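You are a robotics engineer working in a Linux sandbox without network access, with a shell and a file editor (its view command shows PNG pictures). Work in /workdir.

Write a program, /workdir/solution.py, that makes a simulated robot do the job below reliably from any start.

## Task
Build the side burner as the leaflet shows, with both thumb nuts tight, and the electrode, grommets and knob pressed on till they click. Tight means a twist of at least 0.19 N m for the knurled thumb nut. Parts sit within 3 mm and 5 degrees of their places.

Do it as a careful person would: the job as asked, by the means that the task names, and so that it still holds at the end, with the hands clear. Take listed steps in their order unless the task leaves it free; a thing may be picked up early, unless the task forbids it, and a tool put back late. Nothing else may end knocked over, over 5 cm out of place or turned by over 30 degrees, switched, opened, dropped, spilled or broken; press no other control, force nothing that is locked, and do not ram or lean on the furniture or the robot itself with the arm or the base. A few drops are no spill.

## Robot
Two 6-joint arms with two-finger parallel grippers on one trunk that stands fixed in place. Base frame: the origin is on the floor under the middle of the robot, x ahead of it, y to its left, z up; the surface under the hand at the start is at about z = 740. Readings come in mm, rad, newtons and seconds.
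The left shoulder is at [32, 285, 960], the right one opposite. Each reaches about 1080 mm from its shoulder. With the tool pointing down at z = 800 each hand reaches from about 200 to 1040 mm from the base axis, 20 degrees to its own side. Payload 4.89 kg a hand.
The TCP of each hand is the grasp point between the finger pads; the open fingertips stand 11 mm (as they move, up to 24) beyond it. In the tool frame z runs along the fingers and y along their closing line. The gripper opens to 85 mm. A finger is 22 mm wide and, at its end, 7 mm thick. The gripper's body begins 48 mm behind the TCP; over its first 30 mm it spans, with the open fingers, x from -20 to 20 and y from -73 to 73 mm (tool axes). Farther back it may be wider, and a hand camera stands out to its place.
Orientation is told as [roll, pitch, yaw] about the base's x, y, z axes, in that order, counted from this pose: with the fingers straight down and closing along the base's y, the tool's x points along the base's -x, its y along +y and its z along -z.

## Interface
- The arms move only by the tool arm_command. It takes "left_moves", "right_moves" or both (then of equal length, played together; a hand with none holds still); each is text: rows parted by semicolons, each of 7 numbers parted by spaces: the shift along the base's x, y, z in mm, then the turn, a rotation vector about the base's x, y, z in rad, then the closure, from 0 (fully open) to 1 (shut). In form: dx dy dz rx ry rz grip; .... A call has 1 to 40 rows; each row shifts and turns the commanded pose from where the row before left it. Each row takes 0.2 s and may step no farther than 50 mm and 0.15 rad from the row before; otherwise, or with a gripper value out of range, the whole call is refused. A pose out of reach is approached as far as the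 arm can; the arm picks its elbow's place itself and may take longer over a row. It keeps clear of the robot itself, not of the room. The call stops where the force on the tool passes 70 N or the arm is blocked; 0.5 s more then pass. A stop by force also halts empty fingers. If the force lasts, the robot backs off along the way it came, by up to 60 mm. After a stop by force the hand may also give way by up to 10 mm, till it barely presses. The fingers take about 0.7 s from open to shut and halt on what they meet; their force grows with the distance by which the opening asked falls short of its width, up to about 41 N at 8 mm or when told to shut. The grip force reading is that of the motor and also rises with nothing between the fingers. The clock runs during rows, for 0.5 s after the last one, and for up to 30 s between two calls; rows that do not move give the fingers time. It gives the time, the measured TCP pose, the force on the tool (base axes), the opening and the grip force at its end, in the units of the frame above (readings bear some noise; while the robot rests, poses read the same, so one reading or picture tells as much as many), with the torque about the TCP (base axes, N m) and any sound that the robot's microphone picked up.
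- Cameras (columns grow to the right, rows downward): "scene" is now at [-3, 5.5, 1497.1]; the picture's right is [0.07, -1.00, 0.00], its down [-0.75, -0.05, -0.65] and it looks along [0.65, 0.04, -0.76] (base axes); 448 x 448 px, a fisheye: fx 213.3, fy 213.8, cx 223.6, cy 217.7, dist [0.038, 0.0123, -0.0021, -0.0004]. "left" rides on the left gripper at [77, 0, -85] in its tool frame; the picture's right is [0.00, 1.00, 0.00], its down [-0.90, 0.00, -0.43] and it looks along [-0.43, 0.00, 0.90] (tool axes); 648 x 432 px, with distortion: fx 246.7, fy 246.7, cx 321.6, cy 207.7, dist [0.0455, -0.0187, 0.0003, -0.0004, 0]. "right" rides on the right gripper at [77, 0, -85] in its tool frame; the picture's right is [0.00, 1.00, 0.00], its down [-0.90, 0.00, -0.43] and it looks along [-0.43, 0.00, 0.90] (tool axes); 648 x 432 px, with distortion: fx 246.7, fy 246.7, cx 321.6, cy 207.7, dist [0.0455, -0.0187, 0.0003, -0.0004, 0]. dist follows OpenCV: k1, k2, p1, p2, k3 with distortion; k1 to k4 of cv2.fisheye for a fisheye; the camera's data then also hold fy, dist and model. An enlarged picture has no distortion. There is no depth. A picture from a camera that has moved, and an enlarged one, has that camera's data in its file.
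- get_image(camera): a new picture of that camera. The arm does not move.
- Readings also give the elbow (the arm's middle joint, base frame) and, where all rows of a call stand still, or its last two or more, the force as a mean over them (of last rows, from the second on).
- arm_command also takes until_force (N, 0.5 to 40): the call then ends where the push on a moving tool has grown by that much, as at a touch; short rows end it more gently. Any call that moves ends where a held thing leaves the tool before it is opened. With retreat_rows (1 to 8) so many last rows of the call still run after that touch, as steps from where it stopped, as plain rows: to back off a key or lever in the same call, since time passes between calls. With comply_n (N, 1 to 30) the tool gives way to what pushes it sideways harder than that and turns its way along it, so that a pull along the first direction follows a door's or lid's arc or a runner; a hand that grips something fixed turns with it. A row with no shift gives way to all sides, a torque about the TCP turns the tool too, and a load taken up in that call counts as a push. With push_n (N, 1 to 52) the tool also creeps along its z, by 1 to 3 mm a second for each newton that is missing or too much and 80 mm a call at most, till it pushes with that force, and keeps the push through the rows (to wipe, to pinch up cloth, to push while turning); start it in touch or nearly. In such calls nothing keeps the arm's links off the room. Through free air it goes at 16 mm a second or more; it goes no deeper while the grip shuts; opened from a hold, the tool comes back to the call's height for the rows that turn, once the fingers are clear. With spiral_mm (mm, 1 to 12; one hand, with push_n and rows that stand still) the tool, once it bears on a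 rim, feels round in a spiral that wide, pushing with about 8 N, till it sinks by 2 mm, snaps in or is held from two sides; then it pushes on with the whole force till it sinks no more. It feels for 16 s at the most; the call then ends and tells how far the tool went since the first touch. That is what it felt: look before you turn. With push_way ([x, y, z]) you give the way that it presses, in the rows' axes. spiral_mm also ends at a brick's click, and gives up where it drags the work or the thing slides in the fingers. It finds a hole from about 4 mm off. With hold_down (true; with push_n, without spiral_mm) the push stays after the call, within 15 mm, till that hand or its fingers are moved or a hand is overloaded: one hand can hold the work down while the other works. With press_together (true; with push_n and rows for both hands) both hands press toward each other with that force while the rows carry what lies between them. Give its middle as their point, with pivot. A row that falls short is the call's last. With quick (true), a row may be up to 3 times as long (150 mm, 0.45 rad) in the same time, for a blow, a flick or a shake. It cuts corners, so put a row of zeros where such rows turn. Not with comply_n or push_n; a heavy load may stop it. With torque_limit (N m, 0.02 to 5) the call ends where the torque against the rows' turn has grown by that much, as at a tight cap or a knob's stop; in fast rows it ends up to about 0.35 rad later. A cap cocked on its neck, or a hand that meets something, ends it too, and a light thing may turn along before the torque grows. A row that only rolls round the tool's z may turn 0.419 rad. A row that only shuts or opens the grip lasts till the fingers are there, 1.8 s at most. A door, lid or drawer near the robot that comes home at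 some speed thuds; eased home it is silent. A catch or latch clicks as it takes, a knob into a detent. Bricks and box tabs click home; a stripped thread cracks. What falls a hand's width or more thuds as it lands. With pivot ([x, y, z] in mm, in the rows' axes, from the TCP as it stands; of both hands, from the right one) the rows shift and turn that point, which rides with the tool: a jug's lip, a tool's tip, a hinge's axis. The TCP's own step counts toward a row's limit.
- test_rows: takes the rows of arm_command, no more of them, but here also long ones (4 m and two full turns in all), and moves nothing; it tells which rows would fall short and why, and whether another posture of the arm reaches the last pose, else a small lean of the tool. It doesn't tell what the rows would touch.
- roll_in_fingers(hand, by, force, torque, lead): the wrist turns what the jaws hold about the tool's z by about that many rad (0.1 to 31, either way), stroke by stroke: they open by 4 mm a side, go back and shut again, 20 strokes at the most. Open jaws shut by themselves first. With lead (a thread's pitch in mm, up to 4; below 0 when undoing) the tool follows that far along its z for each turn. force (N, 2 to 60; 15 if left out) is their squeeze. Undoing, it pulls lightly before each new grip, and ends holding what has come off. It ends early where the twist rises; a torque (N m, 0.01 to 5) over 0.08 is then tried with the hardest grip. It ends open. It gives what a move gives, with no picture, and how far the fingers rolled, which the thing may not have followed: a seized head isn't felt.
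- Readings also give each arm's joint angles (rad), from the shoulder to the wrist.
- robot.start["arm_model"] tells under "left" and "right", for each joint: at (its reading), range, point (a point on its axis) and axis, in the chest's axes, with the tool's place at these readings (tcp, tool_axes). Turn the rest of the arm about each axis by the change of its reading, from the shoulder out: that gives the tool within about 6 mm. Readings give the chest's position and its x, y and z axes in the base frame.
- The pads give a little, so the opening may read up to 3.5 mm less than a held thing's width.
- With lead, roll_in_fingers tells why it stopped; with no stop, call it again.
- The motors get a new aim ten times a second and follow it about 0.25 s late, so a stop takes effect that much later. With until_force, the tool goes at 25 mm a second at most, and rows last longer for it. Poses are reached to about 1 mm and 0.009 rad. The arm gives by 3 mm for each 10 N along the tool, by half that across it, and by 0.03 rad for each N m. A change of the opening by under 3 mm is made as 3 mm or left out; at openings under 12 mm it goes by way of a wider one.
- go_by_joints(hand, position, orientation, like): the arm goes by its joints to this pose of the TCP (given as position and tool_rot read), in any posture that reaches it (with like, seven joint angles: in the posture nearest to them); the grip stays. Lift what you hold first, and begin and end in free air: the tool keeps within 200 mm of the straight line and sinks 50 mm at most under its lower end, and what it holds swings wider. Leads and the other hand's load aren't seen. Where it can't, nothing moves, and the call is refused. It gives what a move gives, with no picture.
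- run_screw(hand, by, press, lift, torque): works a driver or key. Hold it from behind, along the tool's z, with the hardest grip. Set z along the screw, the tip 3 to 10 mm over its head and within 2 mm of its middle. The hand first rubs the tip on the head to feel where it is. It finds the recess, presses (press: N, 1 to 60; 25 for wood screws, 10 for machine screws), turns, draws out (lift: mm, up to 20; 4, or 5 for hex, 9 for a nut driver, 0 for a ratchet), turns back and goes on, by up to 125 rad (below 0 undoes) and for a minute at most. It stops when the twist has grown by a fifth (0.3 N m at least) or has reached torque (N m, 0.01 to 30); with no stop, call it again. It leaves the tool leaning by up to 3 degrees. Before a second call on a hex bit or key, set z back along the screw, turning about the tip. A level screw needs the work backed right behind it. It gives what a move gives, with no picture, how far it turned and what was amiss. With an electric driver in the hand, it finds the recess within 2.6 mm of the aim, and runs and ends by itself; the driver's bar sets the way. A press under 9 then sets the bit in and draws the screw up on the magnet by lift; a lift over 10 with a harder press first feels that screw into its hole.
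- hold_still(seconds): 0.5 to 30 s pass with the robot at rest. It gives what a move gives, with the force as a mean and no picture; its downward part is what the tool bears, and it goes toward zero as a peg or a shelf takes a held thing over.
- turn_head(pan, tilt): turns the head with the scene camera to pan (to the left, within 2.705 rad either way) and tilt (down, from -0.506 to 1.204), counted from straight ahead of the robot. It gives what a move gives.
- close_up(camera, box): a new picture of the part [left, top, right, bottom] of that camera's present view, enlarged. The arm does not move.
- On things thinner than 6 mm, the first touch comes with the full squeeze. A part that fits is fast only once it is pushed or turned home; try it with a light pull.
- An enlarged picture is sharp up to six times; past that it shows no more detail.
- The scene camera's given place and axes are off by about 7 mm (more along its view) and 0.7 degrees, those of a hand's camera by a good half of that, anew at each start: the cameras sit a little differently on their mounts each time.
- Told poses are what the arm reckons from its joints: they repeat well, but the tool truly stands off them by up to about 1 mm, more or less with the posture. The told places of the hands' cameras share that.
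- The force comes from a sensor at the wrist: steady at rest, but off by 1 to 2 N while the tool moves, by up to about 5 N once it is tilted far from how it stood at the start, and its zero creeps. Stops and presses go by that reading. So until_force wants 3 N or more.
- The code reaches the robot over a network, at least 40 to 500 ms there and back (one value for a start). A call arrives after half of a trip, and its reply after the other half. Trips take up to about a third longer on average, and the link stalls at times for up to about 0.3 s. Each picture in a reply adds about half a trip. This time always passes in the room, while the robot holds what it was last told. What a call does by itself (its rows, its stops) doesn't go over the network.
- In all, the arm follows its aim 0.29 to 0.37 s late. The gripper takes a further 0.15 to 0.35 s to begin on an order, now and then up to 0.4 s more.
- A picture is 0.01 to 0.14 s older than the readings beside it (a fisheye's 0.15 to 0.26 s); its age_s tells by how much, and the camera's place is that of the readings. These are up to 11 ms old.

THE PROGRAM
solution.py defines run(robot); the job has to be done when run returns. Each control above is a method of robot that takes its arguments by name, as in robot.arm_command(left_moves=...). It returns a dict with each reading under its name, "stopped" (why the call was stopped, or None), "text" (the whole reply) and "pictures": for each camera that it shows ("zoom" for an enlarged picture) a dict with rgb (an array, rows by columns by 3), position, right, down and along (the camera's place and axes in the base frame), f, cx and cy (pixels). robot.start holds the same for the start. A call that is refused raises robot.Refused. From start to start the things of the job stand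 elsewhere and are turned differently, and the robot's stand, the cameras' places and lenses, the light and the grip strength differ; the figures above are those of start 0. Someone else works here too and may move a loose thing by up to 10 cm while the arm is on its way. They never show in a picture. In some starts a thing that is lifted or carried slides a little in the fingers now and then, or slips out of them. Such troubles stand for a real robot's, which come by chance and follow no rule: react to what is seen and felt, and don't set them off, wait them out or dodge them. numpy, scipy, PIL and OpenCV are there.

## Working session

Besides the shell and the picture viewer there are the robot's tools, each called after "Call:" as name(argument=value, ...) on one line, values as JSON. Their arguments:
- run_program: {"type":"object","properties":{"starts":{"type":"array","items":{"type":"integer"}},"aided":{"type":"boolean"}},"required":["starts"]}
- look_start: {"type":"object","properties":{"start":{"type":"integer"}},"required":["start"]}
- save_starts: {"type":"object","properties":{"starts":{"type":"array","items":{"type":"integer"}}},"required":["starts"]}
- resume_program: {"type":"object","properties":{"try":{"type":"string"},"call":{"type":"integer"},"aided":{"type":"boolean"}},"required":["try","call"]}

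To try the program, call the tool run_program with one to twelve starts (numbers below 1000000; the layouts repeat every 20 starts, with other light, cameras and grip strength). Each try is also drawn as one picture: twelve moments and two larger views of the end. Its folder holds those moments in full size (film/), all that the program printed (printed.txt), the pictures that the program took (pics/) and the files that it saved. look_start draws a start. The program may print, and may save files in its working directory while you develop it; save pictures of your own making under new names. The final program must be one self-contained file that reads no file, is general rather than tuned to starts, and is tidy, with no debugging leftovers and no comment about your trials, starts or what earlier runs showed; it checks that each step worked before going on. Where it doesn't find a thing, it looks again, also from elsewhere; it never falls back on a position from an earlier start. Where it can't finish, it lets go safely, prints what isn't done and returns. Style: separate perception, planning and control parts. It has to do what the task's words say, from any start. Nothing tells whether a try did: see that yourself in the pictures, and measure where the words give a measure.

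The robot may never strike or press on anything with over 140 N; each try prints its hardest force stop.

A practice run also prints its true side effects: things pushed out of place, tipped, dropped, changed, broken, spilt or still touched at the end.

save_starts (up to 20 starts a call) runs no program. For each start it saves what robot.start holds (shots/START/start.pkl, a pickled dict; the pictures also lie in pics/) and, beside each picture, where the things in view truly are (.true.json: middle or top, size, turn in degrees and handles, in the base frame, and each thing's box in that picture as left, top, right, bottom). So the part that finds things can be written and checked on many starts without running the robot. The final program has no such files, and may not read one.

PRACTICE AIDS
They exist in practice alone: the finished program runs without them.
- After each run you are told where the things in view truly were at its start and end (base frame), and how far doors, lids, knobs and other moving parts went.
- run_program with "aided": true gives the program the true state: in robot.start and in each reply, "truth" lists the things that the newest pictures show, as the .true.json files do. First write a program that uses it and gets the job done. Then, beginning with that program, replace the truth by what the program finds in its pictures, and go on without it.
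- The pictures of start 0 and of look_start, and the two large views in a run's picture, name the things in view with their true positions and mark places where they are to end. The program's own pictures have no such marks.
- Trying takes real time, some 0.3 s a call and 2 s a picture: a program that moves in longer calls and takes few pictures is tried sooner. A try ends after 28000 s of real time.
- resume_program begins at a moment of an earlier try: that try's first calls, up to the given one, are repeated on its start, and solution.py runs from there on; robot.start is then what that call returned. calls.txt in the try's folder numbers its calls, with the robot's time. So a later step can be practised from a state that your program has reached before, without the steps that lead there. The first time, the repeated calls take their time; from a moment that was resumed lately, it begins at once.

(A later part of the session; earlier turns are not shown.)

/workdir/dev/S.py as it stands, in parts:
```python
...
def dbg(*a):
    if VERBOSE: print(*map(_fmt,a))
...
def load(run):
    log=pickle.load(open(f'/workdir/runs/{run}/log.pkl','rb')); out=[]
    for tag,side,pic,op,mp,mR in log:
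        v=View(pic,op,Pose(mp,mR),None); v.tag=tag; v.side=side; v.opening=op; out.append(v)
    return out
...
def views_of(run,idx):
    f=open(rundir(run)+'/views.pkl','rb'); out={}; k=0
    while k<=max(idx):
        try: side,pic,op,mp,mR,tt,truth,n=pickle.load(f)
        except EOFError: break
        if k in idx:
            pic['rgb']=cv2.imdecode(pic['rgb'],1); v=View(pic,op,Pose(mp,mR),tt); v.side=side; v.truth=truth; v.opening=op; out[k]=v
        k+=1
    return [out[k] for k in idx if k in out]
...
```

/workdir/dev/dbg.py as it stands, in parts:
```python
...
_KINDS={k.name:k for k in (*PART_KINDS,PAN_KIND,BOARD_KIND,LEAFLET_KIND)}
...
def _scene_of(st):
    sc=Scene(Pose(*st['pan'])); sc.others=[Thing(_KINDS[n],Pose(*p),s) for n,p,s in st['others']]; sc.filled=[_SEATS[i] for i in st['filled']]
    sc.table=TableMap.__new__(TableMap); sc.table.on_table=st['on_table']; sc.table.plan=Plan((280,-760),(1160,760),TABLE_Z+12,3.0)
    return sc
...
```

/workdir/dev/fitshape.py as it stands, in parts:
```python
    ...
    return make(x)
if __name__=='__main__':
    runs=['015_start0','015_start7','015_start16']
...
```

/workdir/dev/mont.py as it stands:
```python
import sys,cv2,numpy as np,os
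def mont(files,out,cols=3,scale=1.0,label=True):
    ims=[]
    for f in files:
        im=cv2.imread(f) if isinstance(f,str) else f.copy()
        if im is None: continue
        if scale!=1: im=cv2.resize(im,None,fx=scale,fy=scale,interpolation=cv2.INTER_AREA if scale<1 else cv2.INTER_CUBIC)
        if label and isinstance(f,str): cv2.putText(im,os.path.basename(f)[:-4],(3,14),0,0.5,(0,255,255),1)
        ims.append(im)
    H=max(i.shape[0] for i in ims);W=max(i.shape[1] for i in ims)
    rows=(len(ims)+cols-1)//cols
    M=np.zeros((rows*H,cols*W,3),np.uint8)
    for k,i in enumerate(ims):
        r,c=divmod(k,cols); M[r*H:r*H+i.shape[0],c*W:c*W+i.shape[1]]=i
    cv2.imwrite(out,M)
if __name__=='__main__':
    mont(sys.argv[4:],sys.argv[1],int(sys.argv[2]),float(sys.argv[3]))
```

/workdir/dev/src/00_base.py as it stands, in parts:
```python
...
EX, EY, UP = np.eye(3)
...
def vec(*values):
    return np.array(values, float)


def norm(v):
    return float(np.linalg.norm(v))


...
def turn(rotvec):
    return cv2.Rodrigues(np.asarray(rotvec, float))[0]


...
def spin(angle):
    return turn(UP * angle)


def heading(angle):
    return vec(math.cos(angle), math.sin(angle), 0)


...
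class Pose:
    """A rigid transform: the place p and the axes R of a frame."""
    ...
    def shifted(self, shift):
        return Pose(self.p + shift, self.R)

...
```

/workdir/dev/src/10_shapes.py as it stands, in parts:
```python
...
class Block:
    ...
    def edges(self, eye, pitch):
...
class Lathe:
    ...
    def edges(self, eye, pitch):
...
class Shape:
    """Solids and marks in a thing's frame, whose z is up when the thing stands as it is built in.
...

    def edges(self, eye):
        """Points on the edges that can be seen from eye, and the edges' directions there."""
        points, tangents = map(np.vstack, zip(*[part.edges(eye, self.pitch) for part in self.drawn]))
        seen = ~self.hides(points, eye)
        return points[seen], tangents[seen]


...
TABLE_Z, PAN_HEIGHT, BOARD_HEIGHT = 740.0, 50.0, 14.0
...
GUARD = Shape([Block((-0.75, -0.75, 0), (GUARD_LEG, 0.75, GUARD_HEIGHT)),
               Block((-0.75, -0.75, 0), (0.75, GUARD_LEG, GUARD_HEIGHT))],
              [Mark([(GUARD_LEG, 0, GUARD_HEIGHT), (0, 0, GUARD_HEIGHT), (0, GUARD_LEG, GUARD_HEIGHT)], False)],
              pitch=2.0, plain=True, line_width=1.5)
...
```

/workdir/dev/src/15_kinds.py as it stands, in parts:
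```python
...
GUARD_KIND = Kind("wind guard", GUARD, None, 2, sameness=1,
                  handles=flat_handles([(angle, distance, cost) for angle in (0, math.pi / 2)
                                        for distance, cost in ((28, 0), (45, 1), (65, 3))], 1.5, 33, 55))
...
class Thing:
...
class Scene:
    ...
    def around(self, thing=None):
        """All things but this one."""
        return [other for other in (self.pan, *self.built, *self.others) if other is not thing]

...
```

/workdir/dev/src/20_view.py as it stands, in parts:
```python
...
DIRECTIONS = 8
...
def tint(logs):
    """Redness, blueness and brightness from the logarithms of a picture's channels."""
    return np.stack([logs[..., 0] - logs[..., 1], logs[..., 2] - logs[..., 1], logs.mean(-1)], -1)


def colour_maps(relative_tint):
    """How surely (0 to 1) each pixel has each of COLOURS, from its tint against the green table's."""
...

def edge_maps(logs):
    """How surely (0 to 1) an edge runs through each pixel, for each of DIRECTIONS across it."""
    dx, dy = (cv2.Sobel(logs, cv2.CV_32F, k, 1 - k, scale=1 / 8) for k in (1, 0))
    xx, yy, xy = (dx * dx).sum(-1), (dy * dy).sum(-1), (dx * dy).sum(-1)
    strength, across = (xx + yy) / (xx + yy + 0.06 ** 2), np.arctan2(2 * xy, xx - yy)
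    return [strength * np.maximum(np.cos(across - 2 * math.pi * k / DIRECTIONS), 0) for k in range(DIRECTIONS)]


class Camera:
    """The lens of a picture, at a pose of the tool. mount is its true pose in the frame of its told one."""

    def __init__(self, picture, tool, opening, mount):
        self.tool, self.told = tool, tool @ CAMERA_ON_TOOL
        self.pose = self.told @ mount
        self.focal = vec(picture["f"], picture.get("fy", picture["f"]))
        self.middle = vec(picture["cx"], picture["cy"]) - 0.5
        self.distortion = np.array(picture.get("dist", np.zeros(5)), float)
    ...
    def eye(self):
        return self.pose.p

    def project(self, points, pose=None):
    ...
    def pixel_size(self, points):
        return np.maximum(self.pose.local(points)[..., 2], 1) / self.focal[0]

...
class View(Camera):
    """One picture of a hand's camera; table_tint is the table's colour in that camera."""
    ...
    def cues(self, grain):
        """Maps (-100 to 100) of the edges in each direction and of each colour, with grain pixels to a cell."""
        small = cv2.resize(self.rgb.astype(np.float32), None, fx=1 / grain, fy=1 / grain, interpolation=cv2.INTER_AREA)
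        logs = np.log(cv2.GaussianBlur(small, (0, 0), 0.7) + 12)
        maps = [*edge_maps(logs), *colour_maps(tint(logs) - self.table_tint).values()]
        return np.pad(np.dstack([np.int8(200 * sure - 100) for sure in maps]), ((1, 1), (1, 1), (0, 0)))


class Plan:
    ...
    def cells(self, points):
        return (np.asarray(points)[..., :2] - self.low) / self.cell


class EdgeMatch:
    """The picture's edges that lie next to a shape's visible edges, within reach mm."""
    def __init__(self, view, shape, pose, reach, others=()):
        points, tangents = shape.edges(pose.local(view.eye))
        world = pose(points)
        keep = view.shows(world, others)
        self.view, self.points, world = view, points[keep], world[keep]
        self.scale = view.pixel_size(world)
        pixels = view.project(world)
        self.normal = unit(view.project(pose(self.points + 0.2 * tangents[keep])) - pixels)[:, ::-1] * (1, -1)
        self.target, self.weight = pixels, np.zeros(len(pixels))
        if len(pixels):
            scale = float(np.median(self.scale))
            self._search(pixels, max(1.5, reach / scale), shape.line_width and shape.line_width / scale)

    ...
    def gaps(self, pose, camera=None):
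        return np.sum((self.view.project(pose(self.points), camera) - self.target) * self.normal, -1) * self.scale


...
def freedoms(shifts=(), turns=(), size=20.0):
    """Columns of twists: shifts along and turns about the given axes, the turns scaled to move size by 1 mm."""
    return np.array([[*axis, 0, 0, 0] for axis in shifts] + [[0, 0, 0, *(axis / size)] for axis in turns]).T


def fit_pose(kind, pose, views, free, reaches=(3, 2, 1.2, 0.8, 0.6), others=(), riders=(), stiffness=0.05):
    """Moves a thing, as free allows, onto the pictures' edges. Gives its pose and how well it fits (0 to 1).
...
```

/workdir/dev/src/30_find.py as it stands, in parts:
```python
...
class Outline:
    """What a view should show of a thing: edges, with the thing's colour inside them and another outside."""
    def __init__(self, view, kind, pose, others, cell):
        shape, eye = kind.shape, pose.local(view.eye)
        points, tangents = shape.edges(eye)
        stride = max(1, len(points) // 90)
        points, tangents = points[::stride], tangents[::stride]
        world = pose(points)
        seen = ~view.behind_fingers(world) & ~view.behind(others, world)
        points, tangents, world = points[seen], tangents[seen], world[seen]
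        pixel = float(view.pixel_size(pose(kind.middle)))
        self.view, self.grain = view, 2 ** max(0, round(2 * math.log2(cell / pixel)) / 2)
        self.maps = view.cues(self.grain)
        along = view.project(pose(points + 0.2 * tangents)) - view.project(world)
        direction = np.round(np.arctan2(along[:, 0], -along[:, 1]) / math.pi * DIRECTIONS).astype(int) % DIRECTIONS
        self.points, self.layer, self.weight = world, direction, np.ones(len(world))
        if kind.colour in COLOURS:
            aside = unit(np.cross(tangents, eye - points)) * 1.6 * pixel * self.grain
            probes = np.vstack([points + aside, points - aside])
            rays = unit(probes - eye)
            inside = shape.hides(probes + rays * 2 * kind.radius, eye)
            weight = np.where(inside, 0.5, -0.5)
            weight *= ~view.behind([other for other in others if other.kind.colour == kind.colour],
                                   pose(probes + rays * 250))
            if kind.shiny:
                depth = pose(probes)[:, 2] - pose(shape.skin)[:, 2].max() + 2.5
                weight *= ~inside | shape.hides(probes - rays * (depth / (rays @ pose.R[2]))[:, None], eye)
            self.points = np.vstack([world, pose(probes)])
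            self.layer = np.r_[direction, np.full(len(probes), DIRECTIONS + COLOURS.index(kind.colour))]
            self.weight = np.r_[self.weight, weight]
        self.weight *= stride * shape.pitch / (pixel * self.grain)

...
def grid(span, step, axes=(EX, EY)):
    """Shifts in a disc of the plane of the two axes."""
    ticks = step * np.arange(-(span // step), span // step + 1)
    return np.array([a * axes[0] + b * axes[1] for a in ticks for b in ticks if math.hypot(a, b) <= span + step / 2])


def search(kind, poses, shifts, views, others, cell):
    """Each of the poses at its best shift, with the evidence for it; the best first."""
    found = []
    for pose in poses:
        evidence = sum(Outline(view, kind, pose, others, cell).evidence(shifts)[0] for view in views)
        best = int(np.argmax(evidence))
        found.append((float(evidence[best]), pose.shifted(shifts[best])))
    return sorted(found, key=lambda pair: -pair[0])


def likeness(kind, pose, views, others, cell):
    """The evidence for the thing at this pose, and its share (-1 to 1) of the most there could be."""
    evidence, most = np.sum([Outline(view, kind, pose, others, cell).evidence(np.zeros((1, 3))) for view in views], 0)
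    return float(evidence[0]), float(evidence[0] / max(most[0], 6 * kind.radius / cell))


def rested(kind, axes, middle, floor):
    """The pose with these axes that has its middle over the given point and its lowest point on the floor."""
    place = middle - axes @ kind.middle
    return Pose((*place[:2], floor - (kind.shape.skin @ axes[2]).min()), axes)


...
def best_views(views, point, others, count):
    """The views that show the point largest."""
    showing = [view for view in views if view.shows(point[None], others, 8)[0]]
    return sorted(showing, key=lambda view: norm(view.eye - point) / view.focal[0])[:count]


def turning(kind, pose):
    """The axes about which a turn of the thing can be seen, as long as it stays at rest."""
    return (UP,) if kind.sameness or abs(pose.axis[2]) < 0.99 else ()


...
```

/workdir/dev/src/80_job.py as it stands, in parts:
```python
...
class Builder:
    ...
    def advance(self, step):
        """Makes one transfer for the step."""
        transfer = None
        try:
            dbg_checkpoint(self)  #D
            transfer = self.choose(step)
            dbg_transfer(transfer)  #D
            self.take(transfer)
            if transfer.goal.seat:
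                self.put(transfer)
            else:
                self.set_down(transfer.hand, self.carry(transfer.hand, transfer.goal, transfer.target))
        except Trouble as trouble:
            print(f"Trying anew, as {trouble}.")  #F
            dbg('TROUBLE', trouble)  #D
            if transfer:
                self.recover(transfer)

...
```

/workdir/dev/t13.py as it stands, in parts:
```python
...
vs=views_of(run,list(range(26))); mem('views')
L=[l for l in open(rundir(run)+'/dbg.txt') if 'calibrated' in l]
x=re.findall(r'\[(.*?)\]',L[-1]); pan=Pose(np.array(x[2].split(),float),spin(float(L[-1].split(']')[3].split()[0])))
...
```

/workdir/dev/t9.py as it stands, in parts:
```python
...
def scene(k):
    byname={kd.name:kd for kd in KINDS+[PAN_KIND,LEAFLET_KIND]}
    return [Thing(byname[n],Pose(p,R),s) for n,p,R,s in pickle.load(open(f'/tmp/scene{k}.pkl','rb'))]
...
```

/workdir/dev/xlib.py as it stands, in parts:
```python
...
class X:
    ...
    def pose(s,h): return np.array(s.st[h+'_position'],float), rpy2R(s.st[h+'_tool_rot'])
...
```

View /workdir/pics/m.png

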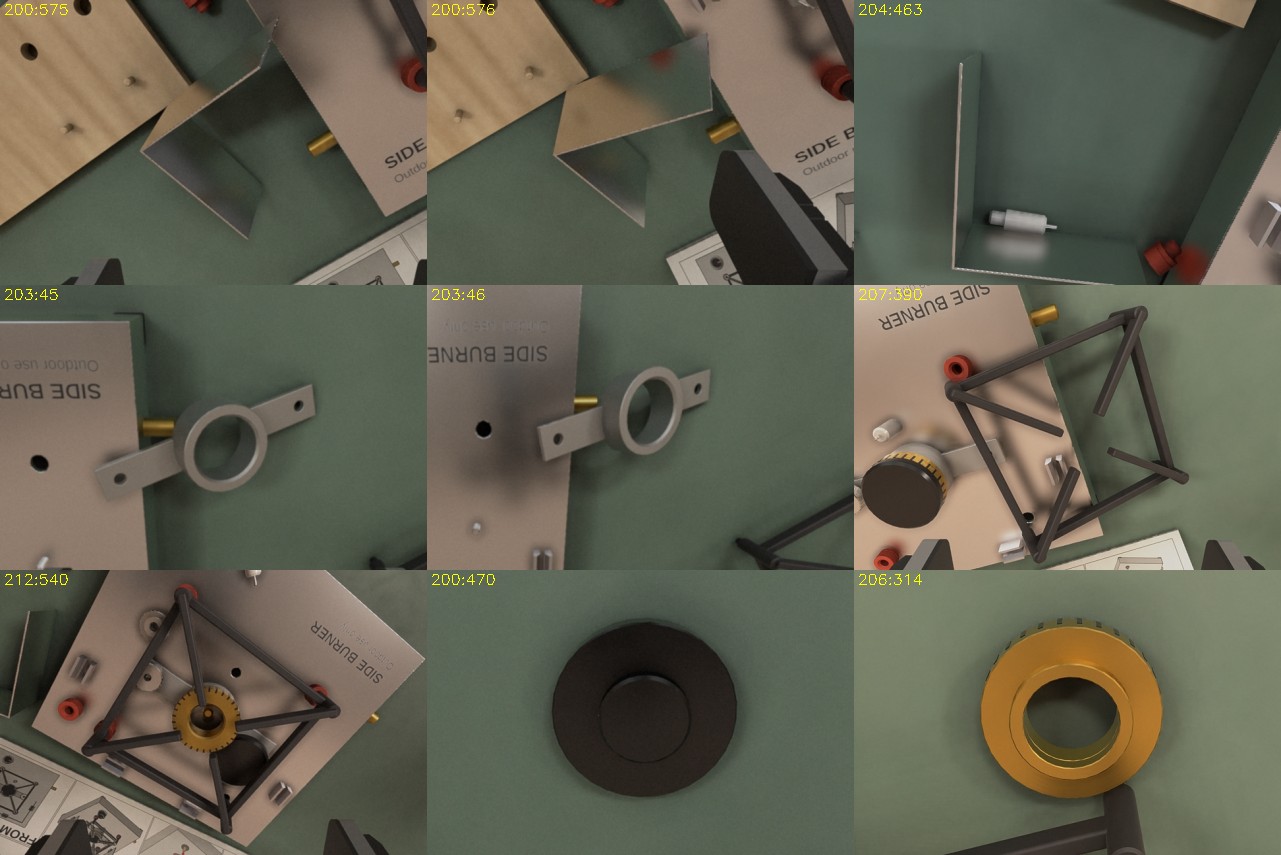

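```bash
cd /workdir/dev; mkdir -p cases; cat > mkcases.py <<'E'
from S import *
import sys,ast,os
def allviews(d):
    f=open(d+'/views.pkl','rb'); out=[]
    while True:
        try: out.append(pickle.load(f))
        except EOFError: return out
for d in sorted(sum([_g.glob(f'/workdir/runs/{a}*') for a in sys.argv[1:]],[])):
    name=d.split('/')[-1].replace('_start','-'); V=allviews(d); L=open(d+'/dbg.txt').read().split('\n'); cp=None; prevc=0
    for i,l in enumerate(L):
        m=re.match(r'c(\d+) v(\d+) t\d+ (.*)',l)
        if not m: continue
        c,v,rest=int(m[1]),int(m[2]),m[3]
        if rest=='checkpoint': cp=pickle.load(open(f'{d}/state_{c}.pkl','rb')); cp.pop('start'); sc_line=None
        if rest.startswith('INJECT'): at=[float(x) for x in re.findall(r'-?[\d.]+',rest.split(' at ')[1])]
        def truth_near(kn,p,vs):
            c=[t for x in vs for t in (x[6] or []) if t['name'].endswith(kn.split()[-1])]
            return min(c,key=lambda t:norm(vec(*p)-t['centre'])) if c else None
        def panok():
            t=[t for x in V[max(0,v-20):v] for t in (x[6] or []) if t['name'].endswith(' pan')]
            return not t or norm(Pose(*cp['pan'])(vec(-10.5,-20,-17))-t[-1]['centre'])<5
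        m=re.match(r'LOST (.*) survey (\d+) (\d+) (\d+) truth \((\S+) (\S+) (\S+)\) (\S+) (\S+)',rest)
        if m and panok():
            a,b,e=int(m[2]),int(m[3]),int(m[4]); t=dict(centre=[float(m[k]) for k in (5,6,7)],tilt=float(m[8]),yaw=float(m[9]))
            pickle.dump(dict(kind=m[1],survey=[x[:6] for x in V[a:b]],close=[x[:6] for x in V[b:e]],state=cp,truth=t,at=at),open(f'cases/drop_{name}_{c}.pkl','wb'))
        m=re.match(r'\s*@ (studied|built) (\S+) (.*)',rest)
        if m and cp and panok():
            kn=m[2].replace('_',' '); x=[float(a) for a in m[3].split()]; pose=Pose(x[:3],turn(x[3:])); vs=V[v-(2 if m[1]=='studied' else 1):v]
            t=truth_near(kn,pose(_KINDS[kn].middle),vs)
            if t: pickle.dump(dict(kind=kn,close=[x[:6] for x in vs],state=cp,truth={k:t[k] for k in('centre','tilt','yaw')},pose=(pose.p,pose.R)),open(f'cases/{m[1]}_{name}_{c}.pkl','wb'))
E
python mkcases.py 019 021 022; ls cases | cut -d_ -f1 | sort | uniq -c; du -sh cases; df -h /workdir | tail -1
cat > C.py <<'E'
from S import *
import sys, multiprocessing as mp
cv2.setNumThreads(1)
def mkview(x):
    side,pic,op,mp_,mR,tt=x; pic=dict(pic); pic['rgb']=cv2.imdecode(pic['rgb'],1); return View(pic,op,Pose(mp_,mR),tt)
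class Case:
    def __init__(s,f):
        f=f if f.endswith('.pkl') else _g.glob(f'/workdir/dev/cases/*{f}.pkl')[0]
        d=s.d=pickle.load(open(f,'rb')); s.name=f.split('/')[-1][:-4]; s.kind=_KINDS[d['kind']]; s.scene=_scene_of(d['state'])
        s.centre=vec(*d['truth']['centre']); s.tilt=d['truth']['tilt']; s.close=[mkview(x) for x in d['close']]
        s.pose=Pose(*d['pose']) if 'pose' in d else None
        s.others=[t for t in s.scene.around() if not(t.kind is s.kind and norm(t.middle-s.centre)<15)]
        s.tag=f"{s.name.split('_',1)[1]} {s.kind.name.split()[-1][:4]} z{s.centre[2]:.0f} T{s.tilt:.0f}"
    @property
    def survey(s): return [mkview(x) for x in s.d['survey']]
    def err(s,t):
        tl=math.degrees(t.pose.tilt); e=abs(tl-s.tilt)
        if s.kind is GUARD_KIND: e=min(e,abs(180-tl-s.tilt))
        return norm(t.middle-s.centre),e
def files(p): return sorted(_g.glob(f'/workdir/dev/cases/{p}*.pkl'))
def pmap(f,xs):
    with mp.Pool(2) as p: return p.map(f,xs,1)
E
```

```text
4.0K	cases
/dev/vda        252G  9.4G   72G  12% /Traceback (most recent call last):
  File "/workdir/dev/mkcases.py", line 8, in <module>
    for d in sorted(sum([_g.glob(f'/workdir/runs/{a}*') for a in sys.argv[1:]],[])):
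                         ^^
NameError: name '_g' is not defined
```

```bash
cd /workdir/dev; echo "__all__=[k for k in list(globals()) if not k.startswith('__')]" | tee -a S.py >> C.py; python mkcases.py 019 021 022; ls cases | cut -d_ -f1 | sort | uniq -c; du -sh cases
cat > u1.py <<'E'
from C import *
# breakdown of the likeness terms at the recorded pose of built parts and at studied parts
def one(f):
    c=Case(f)
    if c.err(Thing(c.kind,c.pose))[0]>4: return None
    cell=np.clip(c.kind.radius/25,0.8,2.5)*0.7
    pose,sup=fit_pose(c.kind,c.pose,c.close,freedoms((EX,EY)),(1.5,1,0.7),c.others)
    e=[];i=[];o=[]
    for v in c.close:
        O=Outline(v,c.kind,pose,c.others,cell); px=v.project(O.points); cells=np.clip(np.floor((px+0.5)/O.grain)+1,0,vec(*O.maps.shape[1::-1])-1).astype(int); val=O.maps[cells[:,1],cells[:,0],O.layer]/100
        e+=list(val[O.layer<8]); i+=list(val[(O.layer>=8)&(O.weight>0)]); o+=list(-val[(O.layer>=8)&(O.weight<0)])
    return c.name.split('_')[0],c.kind.name,[sup,np.mean(e),np.mean(i or [0]),np.mean(o or [0])]
R=[r for r in pmap(one,files('built')+files('studied')[::2]) if r]
for key in sorted({r[:2] for r in R}):
    a=np.array([r[2] for r in R if r[:2]==key]); print(f'{key[0]:8}{key[1]:12}{len(a):3} median',np.median(a,0).round(2),'min',a.min(0).round(2))
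E
time python u1.py
```

```text
    170 built
     79 drop
    482 studied
935M	cases
built   burner base  20 median [0.51 0.02 0.   0.  ] min [ 0.43 -0.06  0.    0.  ]
built   burner cap    7 median [0.72 0.63 0.96 0.88] min [0.6  0.58 0.95 0.74]
built   electrode    10 median [0.61  nan 0.   0.  ] min [ 0. nan  0. -1.]
built   flame ring   11 median [0.74 0.52 0.44 0.81] min [0.69 0.46 0.4  0.79]
built   grommet      49 median [0.78 0.62 1.   0.67] min [0.74 0.57 0.99 0.63]
built   knob         10 median [0.57 0.36 0.95 0.38] min [ 0.44  0.28  0.89 -0.17]
built   pan support   9 median [0.47 0.54 0.96 0.52] min [ 0.42  0.44  0.92 -0.1 ]
built   thumb nut    35 median [ 0.58 -0.21  0.    0.  ] min [ 0.44 -0.37  0.    0.  ]
built   wind guard   16 median [0.48 0.2  0.   0.  ] min [ 0.19 -0.12  0.    0.  ]
studied burner base  14 median [0.67 0.68 0.56 0.97] min [0.53 0.62 0.53 0.94]
studied burner cap   13 median [0.51 0.62 0.62 1.  ] min [0.31 0.44 0.39 0.99]
studied electrode    15 median [0.75 0.37 0.94 0.88] min [0.59 0.28 0.77 0.79]
studied flame ring   11 median [0.65 0.46 0.47 0.91] min [0.36 0.38 0.41 0.77]
studied grommet      64 median [0.72 0.66 1.   0.99] min [ 0.28 -0.28  0.75  0.28]
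studied knob          7 median [0.55 0.34 0.41 0.94] min [0.45 0.24 0.33 0.81]
studied pan support  13 median [0.48 0.48 0.88 0.98] min [0.4  0.44 0.74 0.94]
studied thumb nut    76 median [0.64 0.48 0.98 0.62] min [ 0.45 -0.25  0.    0.  ]
studied wind guard   17 median [0.9  0.32 0.   0.  ] min [0.66 0.13 0.   0.  ]
numpy/_core/fromnumeric.py:3860: RuntimeWarning: Mean of empty slice.
  return _methods._mean(a, axis=axis, dtype=dtype,
numpy/_core/_methods.py:144: RuntimeWarning: invalid value encountered in scalar divide
  ret = ret.dtype.type(ret / rcount)

real	0m9.087s
user	0m17.194s
sys	0m0.295s
```

```bash
cd /workdir/dev; cat > u2.py <<'E'
from C import *
for k in ('burner base','pan support','wind guard','flame ring','burner cap','knob','thumb nut','grommet','electrode'):
    o=[]
    for f in files('drop'):
        d=pickle.load(open(f,'rb'))
        if d['kind']==k: o.append(f"{norm((vec(*d['at'])-d['truth']['centre'])[:2]):.0f}/{d['at'][2]-740:.0f}/T{d['truth']['tilt']:.0f}")
    print(k,*o)
E
python u2.py; ./rg 022_start200 499 505 'sits|~|touched'
```

```text
burner base 88/96/T24 74/95/T0 54/95/T0
pan support 82/112/T0 5/111/T0 91/111/T0 122/112/T21 76/111/T0 2/116/T0 0/112/T0
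wind guard 100/156/T25 5/58/T0 97/157/T0 3/58/T0 30/156/T0 19/112/T0 104/157/T0 13/127/T0
flame ring 85/103/T0 2/103/T0 83/103/T0 32/103/T180 78/123/T0 63/103/T0
burner cap 132/113/T180 23/113/T180 7/37/T0 1/37/T0 104/113/T180 2/38/T0 87/114/T180
knob 4/102/T0 8/112/T0 10/102/T0 1/103/T0 2/102/T0
thumb nut 1/38/T0 81/91/T0 1/38/T0 58/92/T0 1/91/T0 58/111/T0 66/92/T0 30/91/T0 60/112/T0 40/91/T180 63/92/T0 42/112/T180
grommet 144/82/T90 11/101/T0 48/101/T90 1/40/T0 13/82/T0 72/102/T0 65/81/T0 33/82/T0 50/39/T90 56/101/T0 1/39/T0 63/82/T0 87/102/T90 1/101/T0 12/82/T0 50/82/T0 2/40/T0 75/102/T0 64/101/T0 22/81/T90 34/82/T0 66/82/T90 23/102/T90 62/102/T90
electrode 94/111/T90 79/81/T90 33/107/T90 110/102/T90 13/102/T90 72/88/T90 11/109/T90
c499 v220    ~ arm_ until_force=5 stopped in row 10 (left hand): FORCE
c499 v220 touched l d [0.3 -0.2 9.1] r [0.0 -0 -0.0] F [3.2 1.4 0.2] w 11.7 g [44.9]
c500 v220    ~ arm_ push_n=10 spiral_mm=3.5 the left went: [-0.2, 2.1, -9.3] | heard: snap | stopped in row 5 (left hand): SANK; the commanded pose is
c505 v221     sits [0 0 0] 0 0.
```

```bash
cd /workdir/dev; python - <<'E'
def sub(f,a,b,cnt=1):
    s=open(f).read(); assert s.count(a)>=1,(f,a); open(f,'w').write(s.replace(a,b,cnt))
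sub('src/10_shapes.py','''    def edges(self, eye):
        """Points on the edges that can be seen from eye, and the edges' directions there."""
        points, tangents = map(np.vstack, zip(*[part.edges(eye, self.pitch) for part in self.drawn]))
''','''    def edges(self, eye, pitch=None):
        """Points on the edges that can be seen from eye, and the edges' directions there."""
        points, tangents = map(np.vstack, zip(*[part.edges(eye, pitch or self.pitch) for part in self.drawn]))
''')
sub('src/10_shapes.py','''    def edges(self, eye):
        points, tangents = self.shape.edges(eye @ self.relax)''','''    def edges(self, eye, pitch=None):
        points, tangents = self.shape.edges(eye @ self.relax, pitch)''')
E
cat > u3.py <<'E'
from C import *
import S
class Ground:
    def __init__(self, things):
        skin = np.vstack([thing.skin for thing in things])
        self.tops = np.full((520, 720), TABLE_Z, np.float32)
        np.maximum.at(self.tops, self._cells(skin), skin[:, 2])
        self.tops = cv2.erode(cv2.dilate(self.tops, np.ones((3, 3))), np.ones((7, 7)))
    def _cells(self, points):
        cells = np.clip((points[..., :2] - (100, -900)) // 2.5, 0, vec(*self.tops.shape) - 1).astype(int)
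        return cells[..., 0], cells[..., 1]
    def under(self, points):
        return self.tops[self._cells(points)]
    def settle(self, skin, shifts):
        skin = skin[np.argsort(skin[:, 2])]
        lowest = skin[np.unique((skin[:, :2] // 5) @ (1000, 1), return_index=True)[1]]
        return shifts + UP * (self.under(lowest + shifts[:, None]) - lowest[:, 2]).max(1)[:, None]
def edge_img(c,ax=None):
    v=c.close[0]; out=[]
    return out
if __name__=='__main__':
    ims=[]
    for n in ('drop_022-212_124','drop_022-203_482','drop_022-200_1330','drop_022-200_1087'):
        c=Case(n); v=c.close[0]; cell=np.clip(c.kind.radius/25,0.8,2.5); grain=2**max(0,round(2*math.log2(0.7*cell/float(v.pixel_size(c.centre))))/2)
        a=(v.cues(grain)[1:-1,1:-1,:8].max(-1)+100.)/200
        logs=np.log(cv2.GaussianBlur(v.rgb.astype(np.float32),(0,0),1.2)+12)
        dx,dy=(cv2.Sobel(logs,cv2.CV_32F,k,1-k,scale=1/8) for k in(1,0)); g2=(dx*dx+dy*dy).sum(-1); med=np.median(g2)**.5
        print(n,grain,med,np.percentile(g2,25)**.5)
        b=g2/(g2+(0.012+2*med)**2)
        ims.append(np.hstack([cv2.resize(x,(432,288),interpolation=cv2.INTER_AREA) for x in (v.rgb[...,::-1],cv2.cvtColor(np.uint8(a*255),8),cv2.cvtColor(np.uint8(b*255),8))]))
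    cv2.imwrite('/workdir/pics/m.png',np.vstack(ims))
E
python u3.py
```

```text
drop_022-212_124 4.0 0.009980129 0.006738975
drop_022-203_482 4.0 0.0066709584 0.0043620607
drop_022-200_1330 4.0 0.011082644 0.0067714946
drop_022-200_1087 4.0 0.008656639 0.0058408417
```

View /workdir/pics/m.png

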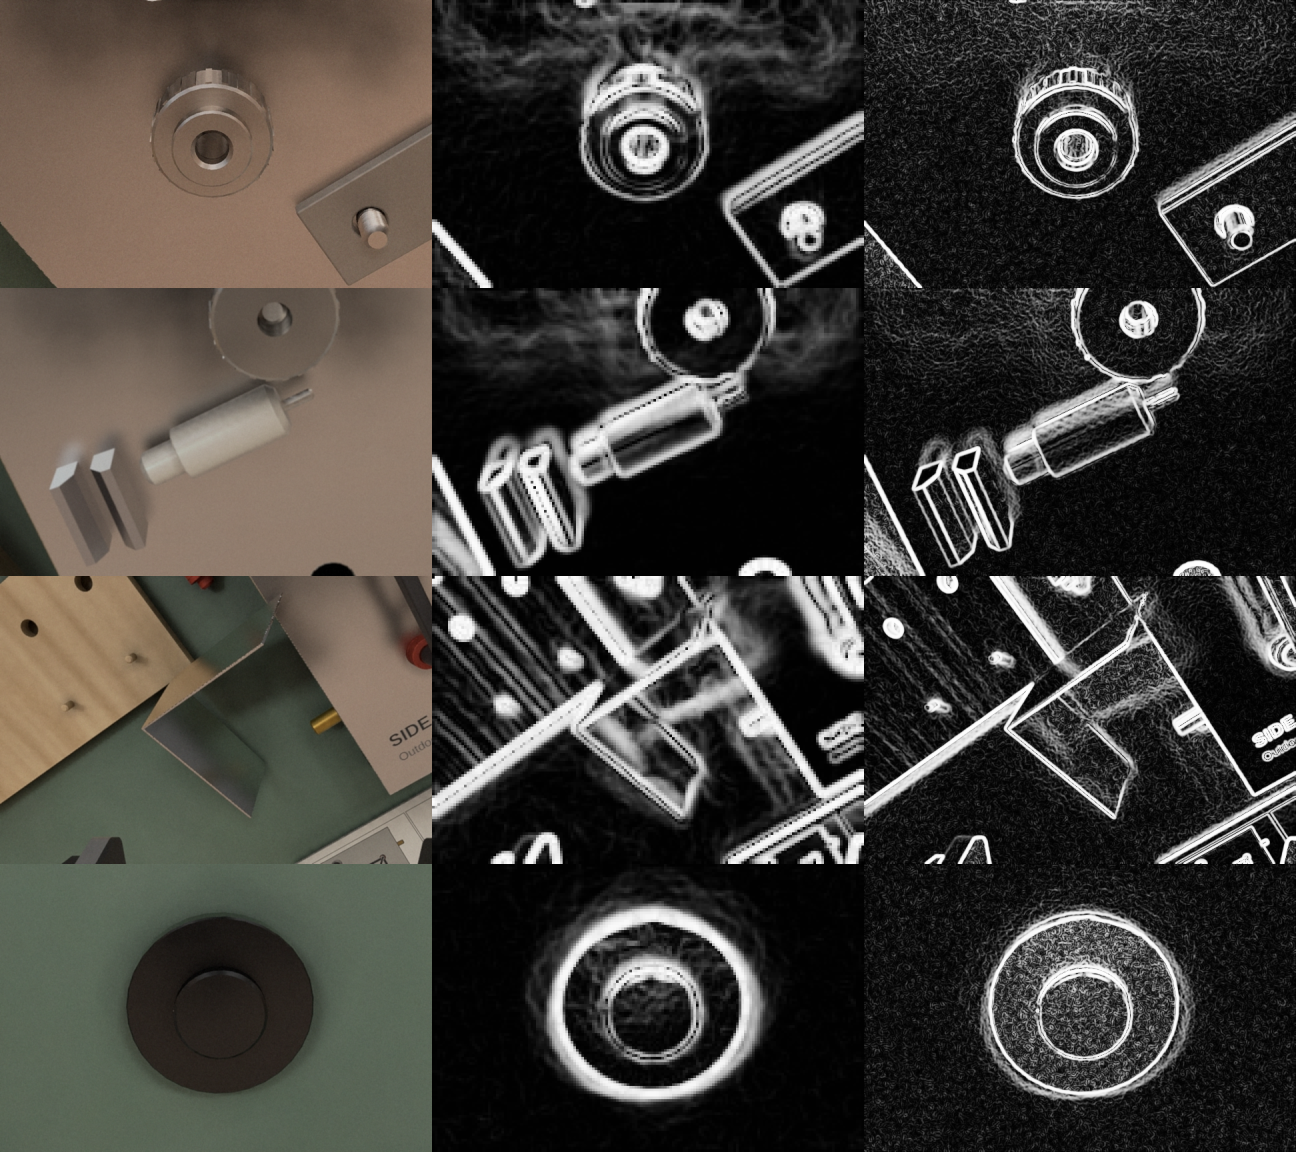

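```bash
cd /workdir/dev; cat > u4.py <<'E'
from u3 import *
def cues2(self,grain,tau=0.035):
    def pooled(image): return cv2.GaussianBlur(cv2.resize(image,None,fx=1/grain,fy=1/grain,interpolation=cv2.INTER_AREA),(0,0),0.7)
    rgb=self.rgb.astype(np.float32); logs=np.log(cv2.GaussianBlur(rgb,(0,0),0.8)+25)
    dx,dy=(cv2.Sobel(logs,cv2.CV_32F,k,1-k,scale=1/8) for k in(1,0))
    a,b=pooled((dx*dx-dy*dy).sum(-1)),pooled((2*dx*dy).sum(-1)); m=np.hypot(a,b)*grain; ang=np.arctan2(b,a); st=m/(m+tau**2)
    maps=[st*np.maximum(np.cos(ang-2*math.pi*k/DIRECTIONS),0) for k in range(DIRECTIONS)]+list(colour_maps(tint(np.log(pooled(rgb)+12))-self.table_tint).values())
    return np.pad(np.dstack([np.int8(200*s-100) for s in maps]),((1,1),(1,1),(0,0)))
if __name__=='__main__':
    ims=[]
    for n,k in (('drop_022-212_124',0),('drop_022-200_1087',0),('drop_022-212_124',-1),('drop_022-203_482',-1)):
        c=Case(n); v=c.close[0] if k==0 else best_views(c.survey,c.centre,c.others,1)[0]; cell=0.56 if k==0 else 1.5; grain=2**max(0,round(2*math.log2(cell/float(v.pixel_size(c.centre))))/2)
        a=(v.cues(grain)[1:-1,1:-1,:8].max(-1)+100.)/200; b=(cues2(v,grain)[1:-1,1:-1,:8].max(-1)+100.)/200
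        row=[cv2.resize(x,(648,432),interpolation=cv2.INTER_LINEAR) for x in (v.rgb[...,::-1],cv2.cvtColor(np.uint8(a*255),8),cv2.cvtColor(np.uint8(b*255),8))]
        if k: u,w=np.clip(v.project(c.centre),(108,72),(540,360)).astype(int); row=[x[w-72:w+72,u-108:u+108] for x in row]
        ims.append(np.hstack([cv2.resize(x,(360,240),interpolation=cv2.INTER_AREA) for x in row]))
    cv2.imwrite('/workdir/pics/m.png',np.vstack(ims))
E
echo "__all__=[k for k in list(globals()) if not k.startswith('__')]" >> u3.py; python u4.py
```

```text
(no output)
```

View /workdir/pics/m.png

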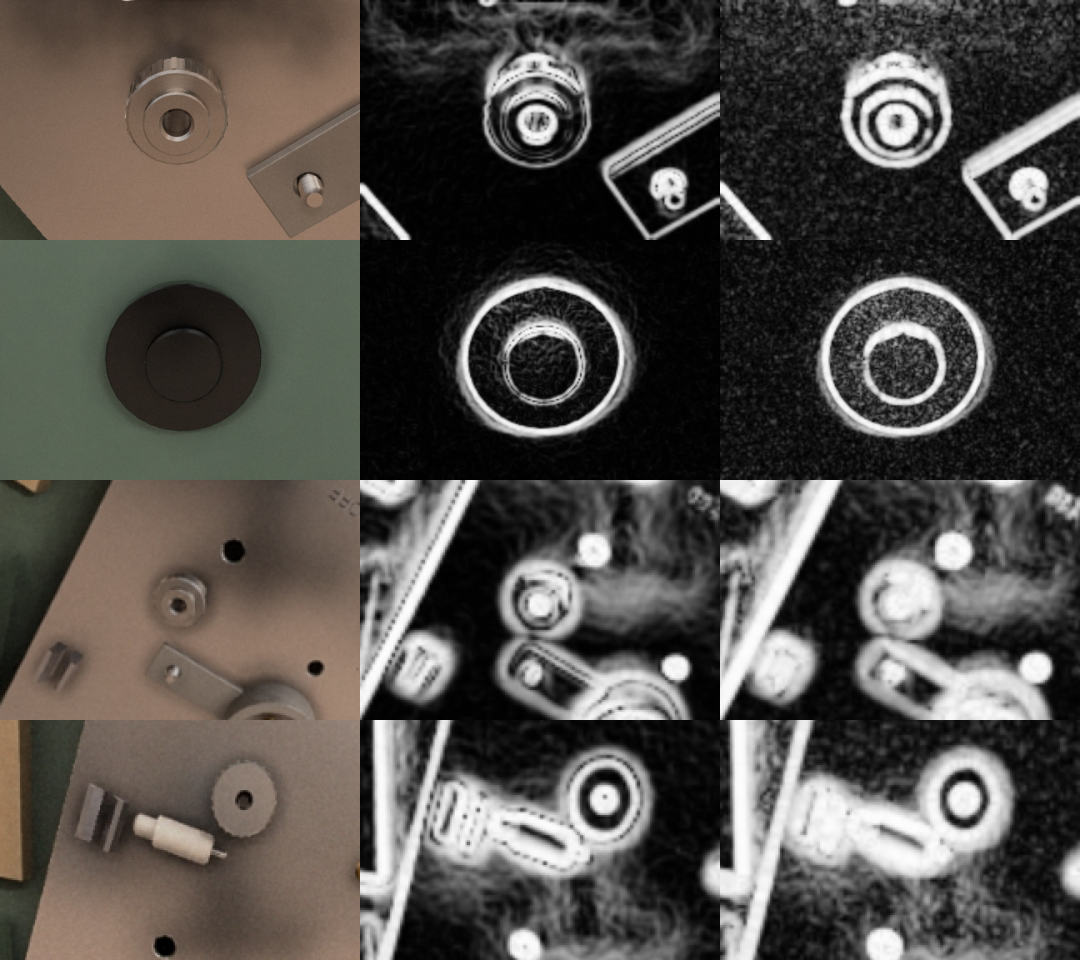

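```bash
cd /workdir/dev; python - <<'E'
def sub(f,a,b,cnt=1):
    s=open(f).read(); assert s.count(a)>=1,(f,a); open(f,'w').write(s.replace(a,b,cnt))
def cut(f,a,b,new):
    s=open(f).read(); i=s.index(a); j=s.index(b,i); open(f,'w').write(s[:i]+new+s[j:])
V='src/20_view.py'
cut(V,'def edge_maps','class Camera','''def pooled(image, grain):
    """The image with grain pixels to a cell."""
    return cv2.GaussianBlur(cv2.resize(image, None, fx=1 / grain, fy=1 / grain, interpolation=cv2.INTER_AREA), (0, 0), 0.6)


def edge_maps(logs, grain):
    """How surely (0 to 1) an edge or a thin line runs through each cell, for each of DIRECTIONS across it."""
    dx, dy = (cv2.Sobel(logs, cv2.CV_32F, k, 1 - k, scale=1 / 8) for k in (1, 0))
    cosine, sine = pooled((dx * dx - dy * dy).sum(-1), grain), pooled((2 * dx * dy).sum(-1), grain)
    energy, across = grain * np.hypot(cosine, sine), np.arctan2(sine, cosine)
    strength = np.minimum(energy / (EP[0] * cv2.GaussianBlur(energy, (0, 0), 1.5) + EP[1] ** 2), 1) ** EP[2]
    return [strength * np.maximum(np.cos(across - 2 * math.pi * k / DIRECTIONS), 0) for k in range(DIRECTIONS)]


EP = [0.8, 0.04, 1.0]


''')
cut(V,'        small = cv2.resize(self.rgb','        return np.pad','''        logs = np.log(pooled(self.rgb.astype(np.float32), grain) + 12)
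        maps = [*edge_maps(self.logs, grain), *colour_maps(tint(logs) - self.table_tint).values()]
''')
F='src/30_find.py'
cut(F,'        points, tangents = shape.edges(eye)\n','        world = pose(points)','''        pitch = max(shape.pitch, kind.radius / 9)
        points, tangents = shape.edges(eye, pitch)
''')
sub(F,'self.weight *= stride * shape.pitch /','self.weight *= pitch /')
cut(F,'def search(','def likeness','''class Ground:
    """The heights on which a loose part may come to rest: those of the table and of the things' broad tops."""

    def __init__(self, things):
        skin = np.vstack([thing.skin for thing in things])
        self.tops = np.full((520, 720), TABLE_Z, np.float32)
        np.maximum.at(self.tops, self._cells(skin), skin[:, 2])
        self.tops = cv2.erode(cv2.dilate(self.tops, np.ones((3, 3))), np.ones((7, 7)))

    def _cells(self, points):
        cells = np.clip((points[..., :2] - (100, -900)) // 2.5, 0, vec(*self.tops.shape) - 1).astype(int)
        return cells[..., 0], cells[..., 1]

    def under(self, points):
        return self.tops[self._cells(points)]

    def settle(self, skin, shifts):
        """The shifts, each raised or lowered till a thing with this skin rests."""
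        skin = skin[np.argsort(skin[:, 2])]
        lowest = skin[np.unique((skin[:, :2] // 5) @ (1000, 1), return_index=True)[1]]
        return shifts + UP * (self.under(lowest + shifts[:, None]) - lowest[:, 2]).max(1)[:, None]


def search(kind, poses, shifts, views, others, cell, ground=None):
    """Each of the poses at its best shift, at rest if the ground is given, with the evidence for it; the best first."""
    found = []
    for pose in poses:
        tried = ground.settle(pose(kind.shape.skin), shifts) if ground else shifts
        evidence = sum(Outline(view, kind, pose, others, cell).evidence(tried)[0] for view in views)
        best = int(np.argmax(evidence))
        found.append((float(evidence[best]), pose.shifted(tried[best])))
    return sorted(found, key=lambda pair: -pair[0])


''')
E
cat > u5.py <<'E'
from C import *
import S
GUARD2=replace(GUARD_KIND,shape=Shape(GUARD.solids,pitch=2.0))
def axes_for(kind,step,tilts):
    out=[]
    spins=np.arange(0,2*math.pi/kind.sameness-1e-6,2*math.pi/kind.sameness/round(2*math.pi/kind.sameness/step)) if kind.sameness else [0]
    for t in tilts:
        n=max(1,round(2*math.pi*math.sin(t)/step))
        out+=[turn(heading(2*math.pi*k/n)*t)@spin(s) for k in range(n) for s in spins]
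    return out
def fine(kind,pose,views,others):
    s=[];
    for v in views:
        m=EdgeMatch(v,kind.shape,pose,0.8,others); s+=list(m.weight*np.exp(-0.5*(m.gaps(pose)/np.maximum(0.35,0.7*m.scale))**2)) if len(m.weight) else []
    return np.sum(s)*kind.shape.pitch,len(s)*kind.shape.pitch
def terms(kind,pose,views,others,cell):
    r=np.zeros(4)
    for v in views:
        O=Outline(v,kind,pose,others,cell); px=v.project(O.points); cells=np.clip(np.floor((px+0.5)/O.grain)+1,0,vec(*O.maps.shape[1::-1])-1).astype(int); val=O.maps[cells[:,1],cells[:,0],O.layer]/100; e=O.layer<8; ok=val!=0
        r+=[val[e]@O.weight[e],ok[e]@O.weight[e],val[~e]@O.weight[~e],ok[~e]@abs(O.weight[~e])]
    return r*cell
def cands(kind,point,views,others,span,cell):
    g=Ground(others); out=[]
    big=kind.radius>50
    step=np.clip(3.5*cell/kind.radius,0.1,0.45)
    classes=[('u',(0,)),('d',(math.pi,)),('s',(math.pi/2,)),('t',(0.5,1.0,2.1,2.6))] if not big else [('u',(0,)),('t',(0.22,0.44,0.66))]
    for nm,tilts in classes:
        t0=time.time()
        cl=cell*(2.5 if nm=='t' and big else 1)
        poses=[rested(kind,a,point,float(g.under(point))) for a in axes_for(kind,step if nm!='t' else 0.28 if big else 0.45,tilts)]
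        for _,p in search(kind,poses,grid(max(span,2*cl),cl),views,others,cl,g)[:8 if nm=='t' else 3]:
            fr=freedoms(np.eye(3),p.R.T[:3 if kind.sameness else 2],kind.radius) if nm=='t' else freedoms((EX,EY),turning(kind,p),kind.radius)
            p,_=fit_pose(kind,p,views,fr,((2*cl,cl) if cl>cell else ())+(2*cell,cell,0.7*cell,0.7*cell),others)
            out.append((nm,p,terms(kind,p,views,others,0.7*cell),fine(kind,p,views,others)))
    return out
def one(f):
    c=Case(f); kind=GUARD2 if c.kind is GUARD_KIND else c.kind; rng=np.random.default_rng(len(f)); t0=time.time()
    pt=c.centre+np.r_[rng.uniform(-3,3,2),0]
    cs=cands(kind,pt,c.close[:2],c.others,8,np.clip(kind.radius/25,0.8,2.5))
    return c.tag,c.kind.name,time.time()-t0,[(nm,*c.err(Thing(c.kind,p)),*t,*fi) for nm,p,t,fi in cs]
if __name__=='__main__':
    fs=files('drop')+files('studied')[::4]
    if len(sys.argv)>2: S.EP[:]=map(float,sys.argv[2:])
    R=pmap(one,fs); pickle.dump(R,open(sys.argv[1],'wb'))
E
cat > u6.py <<'E'
import pickle,sys,numpy as np
R=pickle.load(open(sys.argv[1],'rb'))
def ev(f,verbose=False):
    bad=[];mar=[]
    for tag,k,t,cs in R:
        good=[c for c in cs if c[1]<4 and c[2]<8]
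        if not good:
            if verbose: print('  no good candidate',tag)
            continue
        wrong=[c for c in cs if c[1]>5 or c[2]>14]
        g=max(map(f,good)); w=max(map(f,wrong),default=-1e9); L=max(good,key=f)[8]
        mar.append((g-w)/L)
        if w>g: bad.append(tag+' ->'+max(wrong,key=f)[0])
    return len(bad),np.percentile(mar,[2,5,10,25]).round(2),bad if verbose else ''
print('time',{k:round(np.mean([r[2] for r in R if r[1]==k]),1) for k in {r[1] for r in R}})
print('coarse',*ev(lambda c:c[3]+c[5],True))
for be in (0,0.3):
  for wc in (0.5,1):
    for wf,bf in ((0,0),(2,0.2),(2,0.35),(5,0.3)):
        print(be,wc,wf,bf,*ev(lambda c:c[3]+be*c[4]+wc*c[5]+wf*(c[7]-bf*c[8])))
E
time python u5.py /tmp/r1.pkl; python u6.py /tmp/r1.pkl
```

```text
time {'burner base': np.float64(4.0), 'pan support': np.float64(5.0), 'knob': np.float64(2.2), 'wind guard': np.float64(3.1), 'thumb nut': np.float64(2.8), 'burner cap': np.float64(1.6), 'grommet': np.float64(2.0), 'flame ring': np.float64(2.0), 'electrode': np.float64(1.9)}
  no good candidate 021-111_497 nut z801 T0
  no good candidate 022-210_1261 guar z817 T0
coarse 1 [0.11 0.29 0.34 0.42] ['022-212_1239 supp z822 T0 ->u']
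0 0.5 0 0 1 [0.11 0.23 0.26 0.32] 
0 0.5 2 0.2 1 [0.27 0.47 0.51 0.63] 
0 0.5 2 0.35 1 [0.3  0.47 0.49 0.62] 
0 0.5 5 0.3 1 [0.57 0.76 0.87 1.09] 
0 1 0 0 1 [0.11 0.29 0.34 0.42] 
0 1 2 0.2 1 [0.36 0.54 0.61 0.74] 
0 1 2 0.35 1 [0.35 0.54 0.6  0.73] 
0 1 5 0.3 1 [0.57 0.82 0.94 1.21] 
0.3 0.5 0 0 1 [0.1  0.23 0.26 0.33] 
0.3 0.5 2 0.2 1 [0.25 0.46 0.51 0.64] 
0.3 0.5 2 0.35 1 [0.27 0.47 0.51 0.63] 
0.3 0.5 5 0.3 1 [0.55 0.76 0.87 1.1 ] 
0.3 1 0 0 1 [0.1  0.31 0.35 0.42] 
0.3 1 2 0.2 1 [0.36 0.55 0.61 0.74] 
0.3 1 2 0.35 1 [0.35 0.54 0.6  0.73] 
0.3 1 5 0.3 1 [0.55 0.83 0.96 1.2 ] 
real	4m24.687s
user	8m21.784s
sys	0m18.358s
```

```bash
cd /workdir/dev; cat >> u6.py <<'E'
print('shares')
for w in (0,1,2):
    f=lambda c:((c[3]+c[5])/max(c[4]+c[6],1)+w*c[7]/max(c[8],1))*100; print(w,*ev(f,True))
for k in sorted({r[1] for r in R}):
    a=[];b=[]
    for tag,kk,t,cs in R:
        good=[c for c in cs if c[1]<4 and c[2]<8]
        if kk==k and good:
            c=max(good,key=lambda c:c[3]+c[5]+2*c[7]); a.append([(c[3]+c[5])/(c[4]+c[6]),c[3]/c[4],c[7]/c[8],c[1],c[2]])
            if c[0]=='t' and tag[-2:] in('T0','90','80'): b.append((tag,round(c[2],1)))
    a=np.array(a); print(f'{k:12}',len(a),'min',a.min(0).round(2)[:3],'med',np.median(a,0).round(2),'maxerr',a.max(0).round(1)[3:],len(b),max([x[1] for x in b],default=0))
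E
python u6.py /tmp/r1.pkl | sed -n '/shares/,$p'
```

```text
shares
  no good candidate 021-111_497 nut z801 T0
  no good candidate 022-210_1261 guar z817 T0
0 1 [0.01 0.01 0.01 0.02] ['022-212_1239 supp z822 T0 ->u']
  no good candidate 021-111_497 nut z801 T0
  no good candidate 022-210_1261 guar z817 T0
1 1 [0.01 0.01 0.02 0.05] ['022-212_1239 supp z822 T0 ->u']
  no good candidate 021-111_497 nut z801 T0
  no good candidate 022-210_1261 guar z817 T0
2 1 [0.01 0.02 0.02 0.07] ['022-212_1239 supp z822 T0 ->u']
burner base  11 min [0.64 0.7  0.5 ] med [0.67 0.83 0.71 1.58 0.34] maxerr [2.3 0.6] 10 0.6
burner cap   15 min [0.72 0.65 0.5 ] med [0.77 0.72 0.64 1.39 0.  ] maxerr [1.8 0. ] 0 0
electrode    15 min [0.34 0.34 0.44] med [0.71 0.49 0.76 0.94 0.  ] maxerr [1.6 0. ] 0 0
flame ring   11 min [0.53 0.44 0.53] med [0.56 0.48 0.65 1.49 0.  ] maxerr [2.6 0. ] 0 0
grommet      53 min [0.62 0.43 0.6 ] med [0.83 0.67 0.72 0.99 0.  ] maxerr [1.8 0. ] 0 0
knob         9 min [0.46 0.28 0.47] med [0.5  0.42 0.54 1.08 0.  ] maxerr [1.8 3.8] 0 0
pan support  15 min [0.41 0.24 0.23] med [0.81 0.72 0.49 1.27 0.09] maxerr [2.9 1.1] 8 1.1
thumb nut    51 min [0.36 0.28 0.45] med [0.67 0.56 0.64 1.12 0.  ] maxerr [2.1 0.2] 0 0
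wind guard   18 min [0.51 0.51 0.45] med [0.73 0.73 0.55 1.73 0.1 ] maxerr [3.4 1.2] 9 1.2
```

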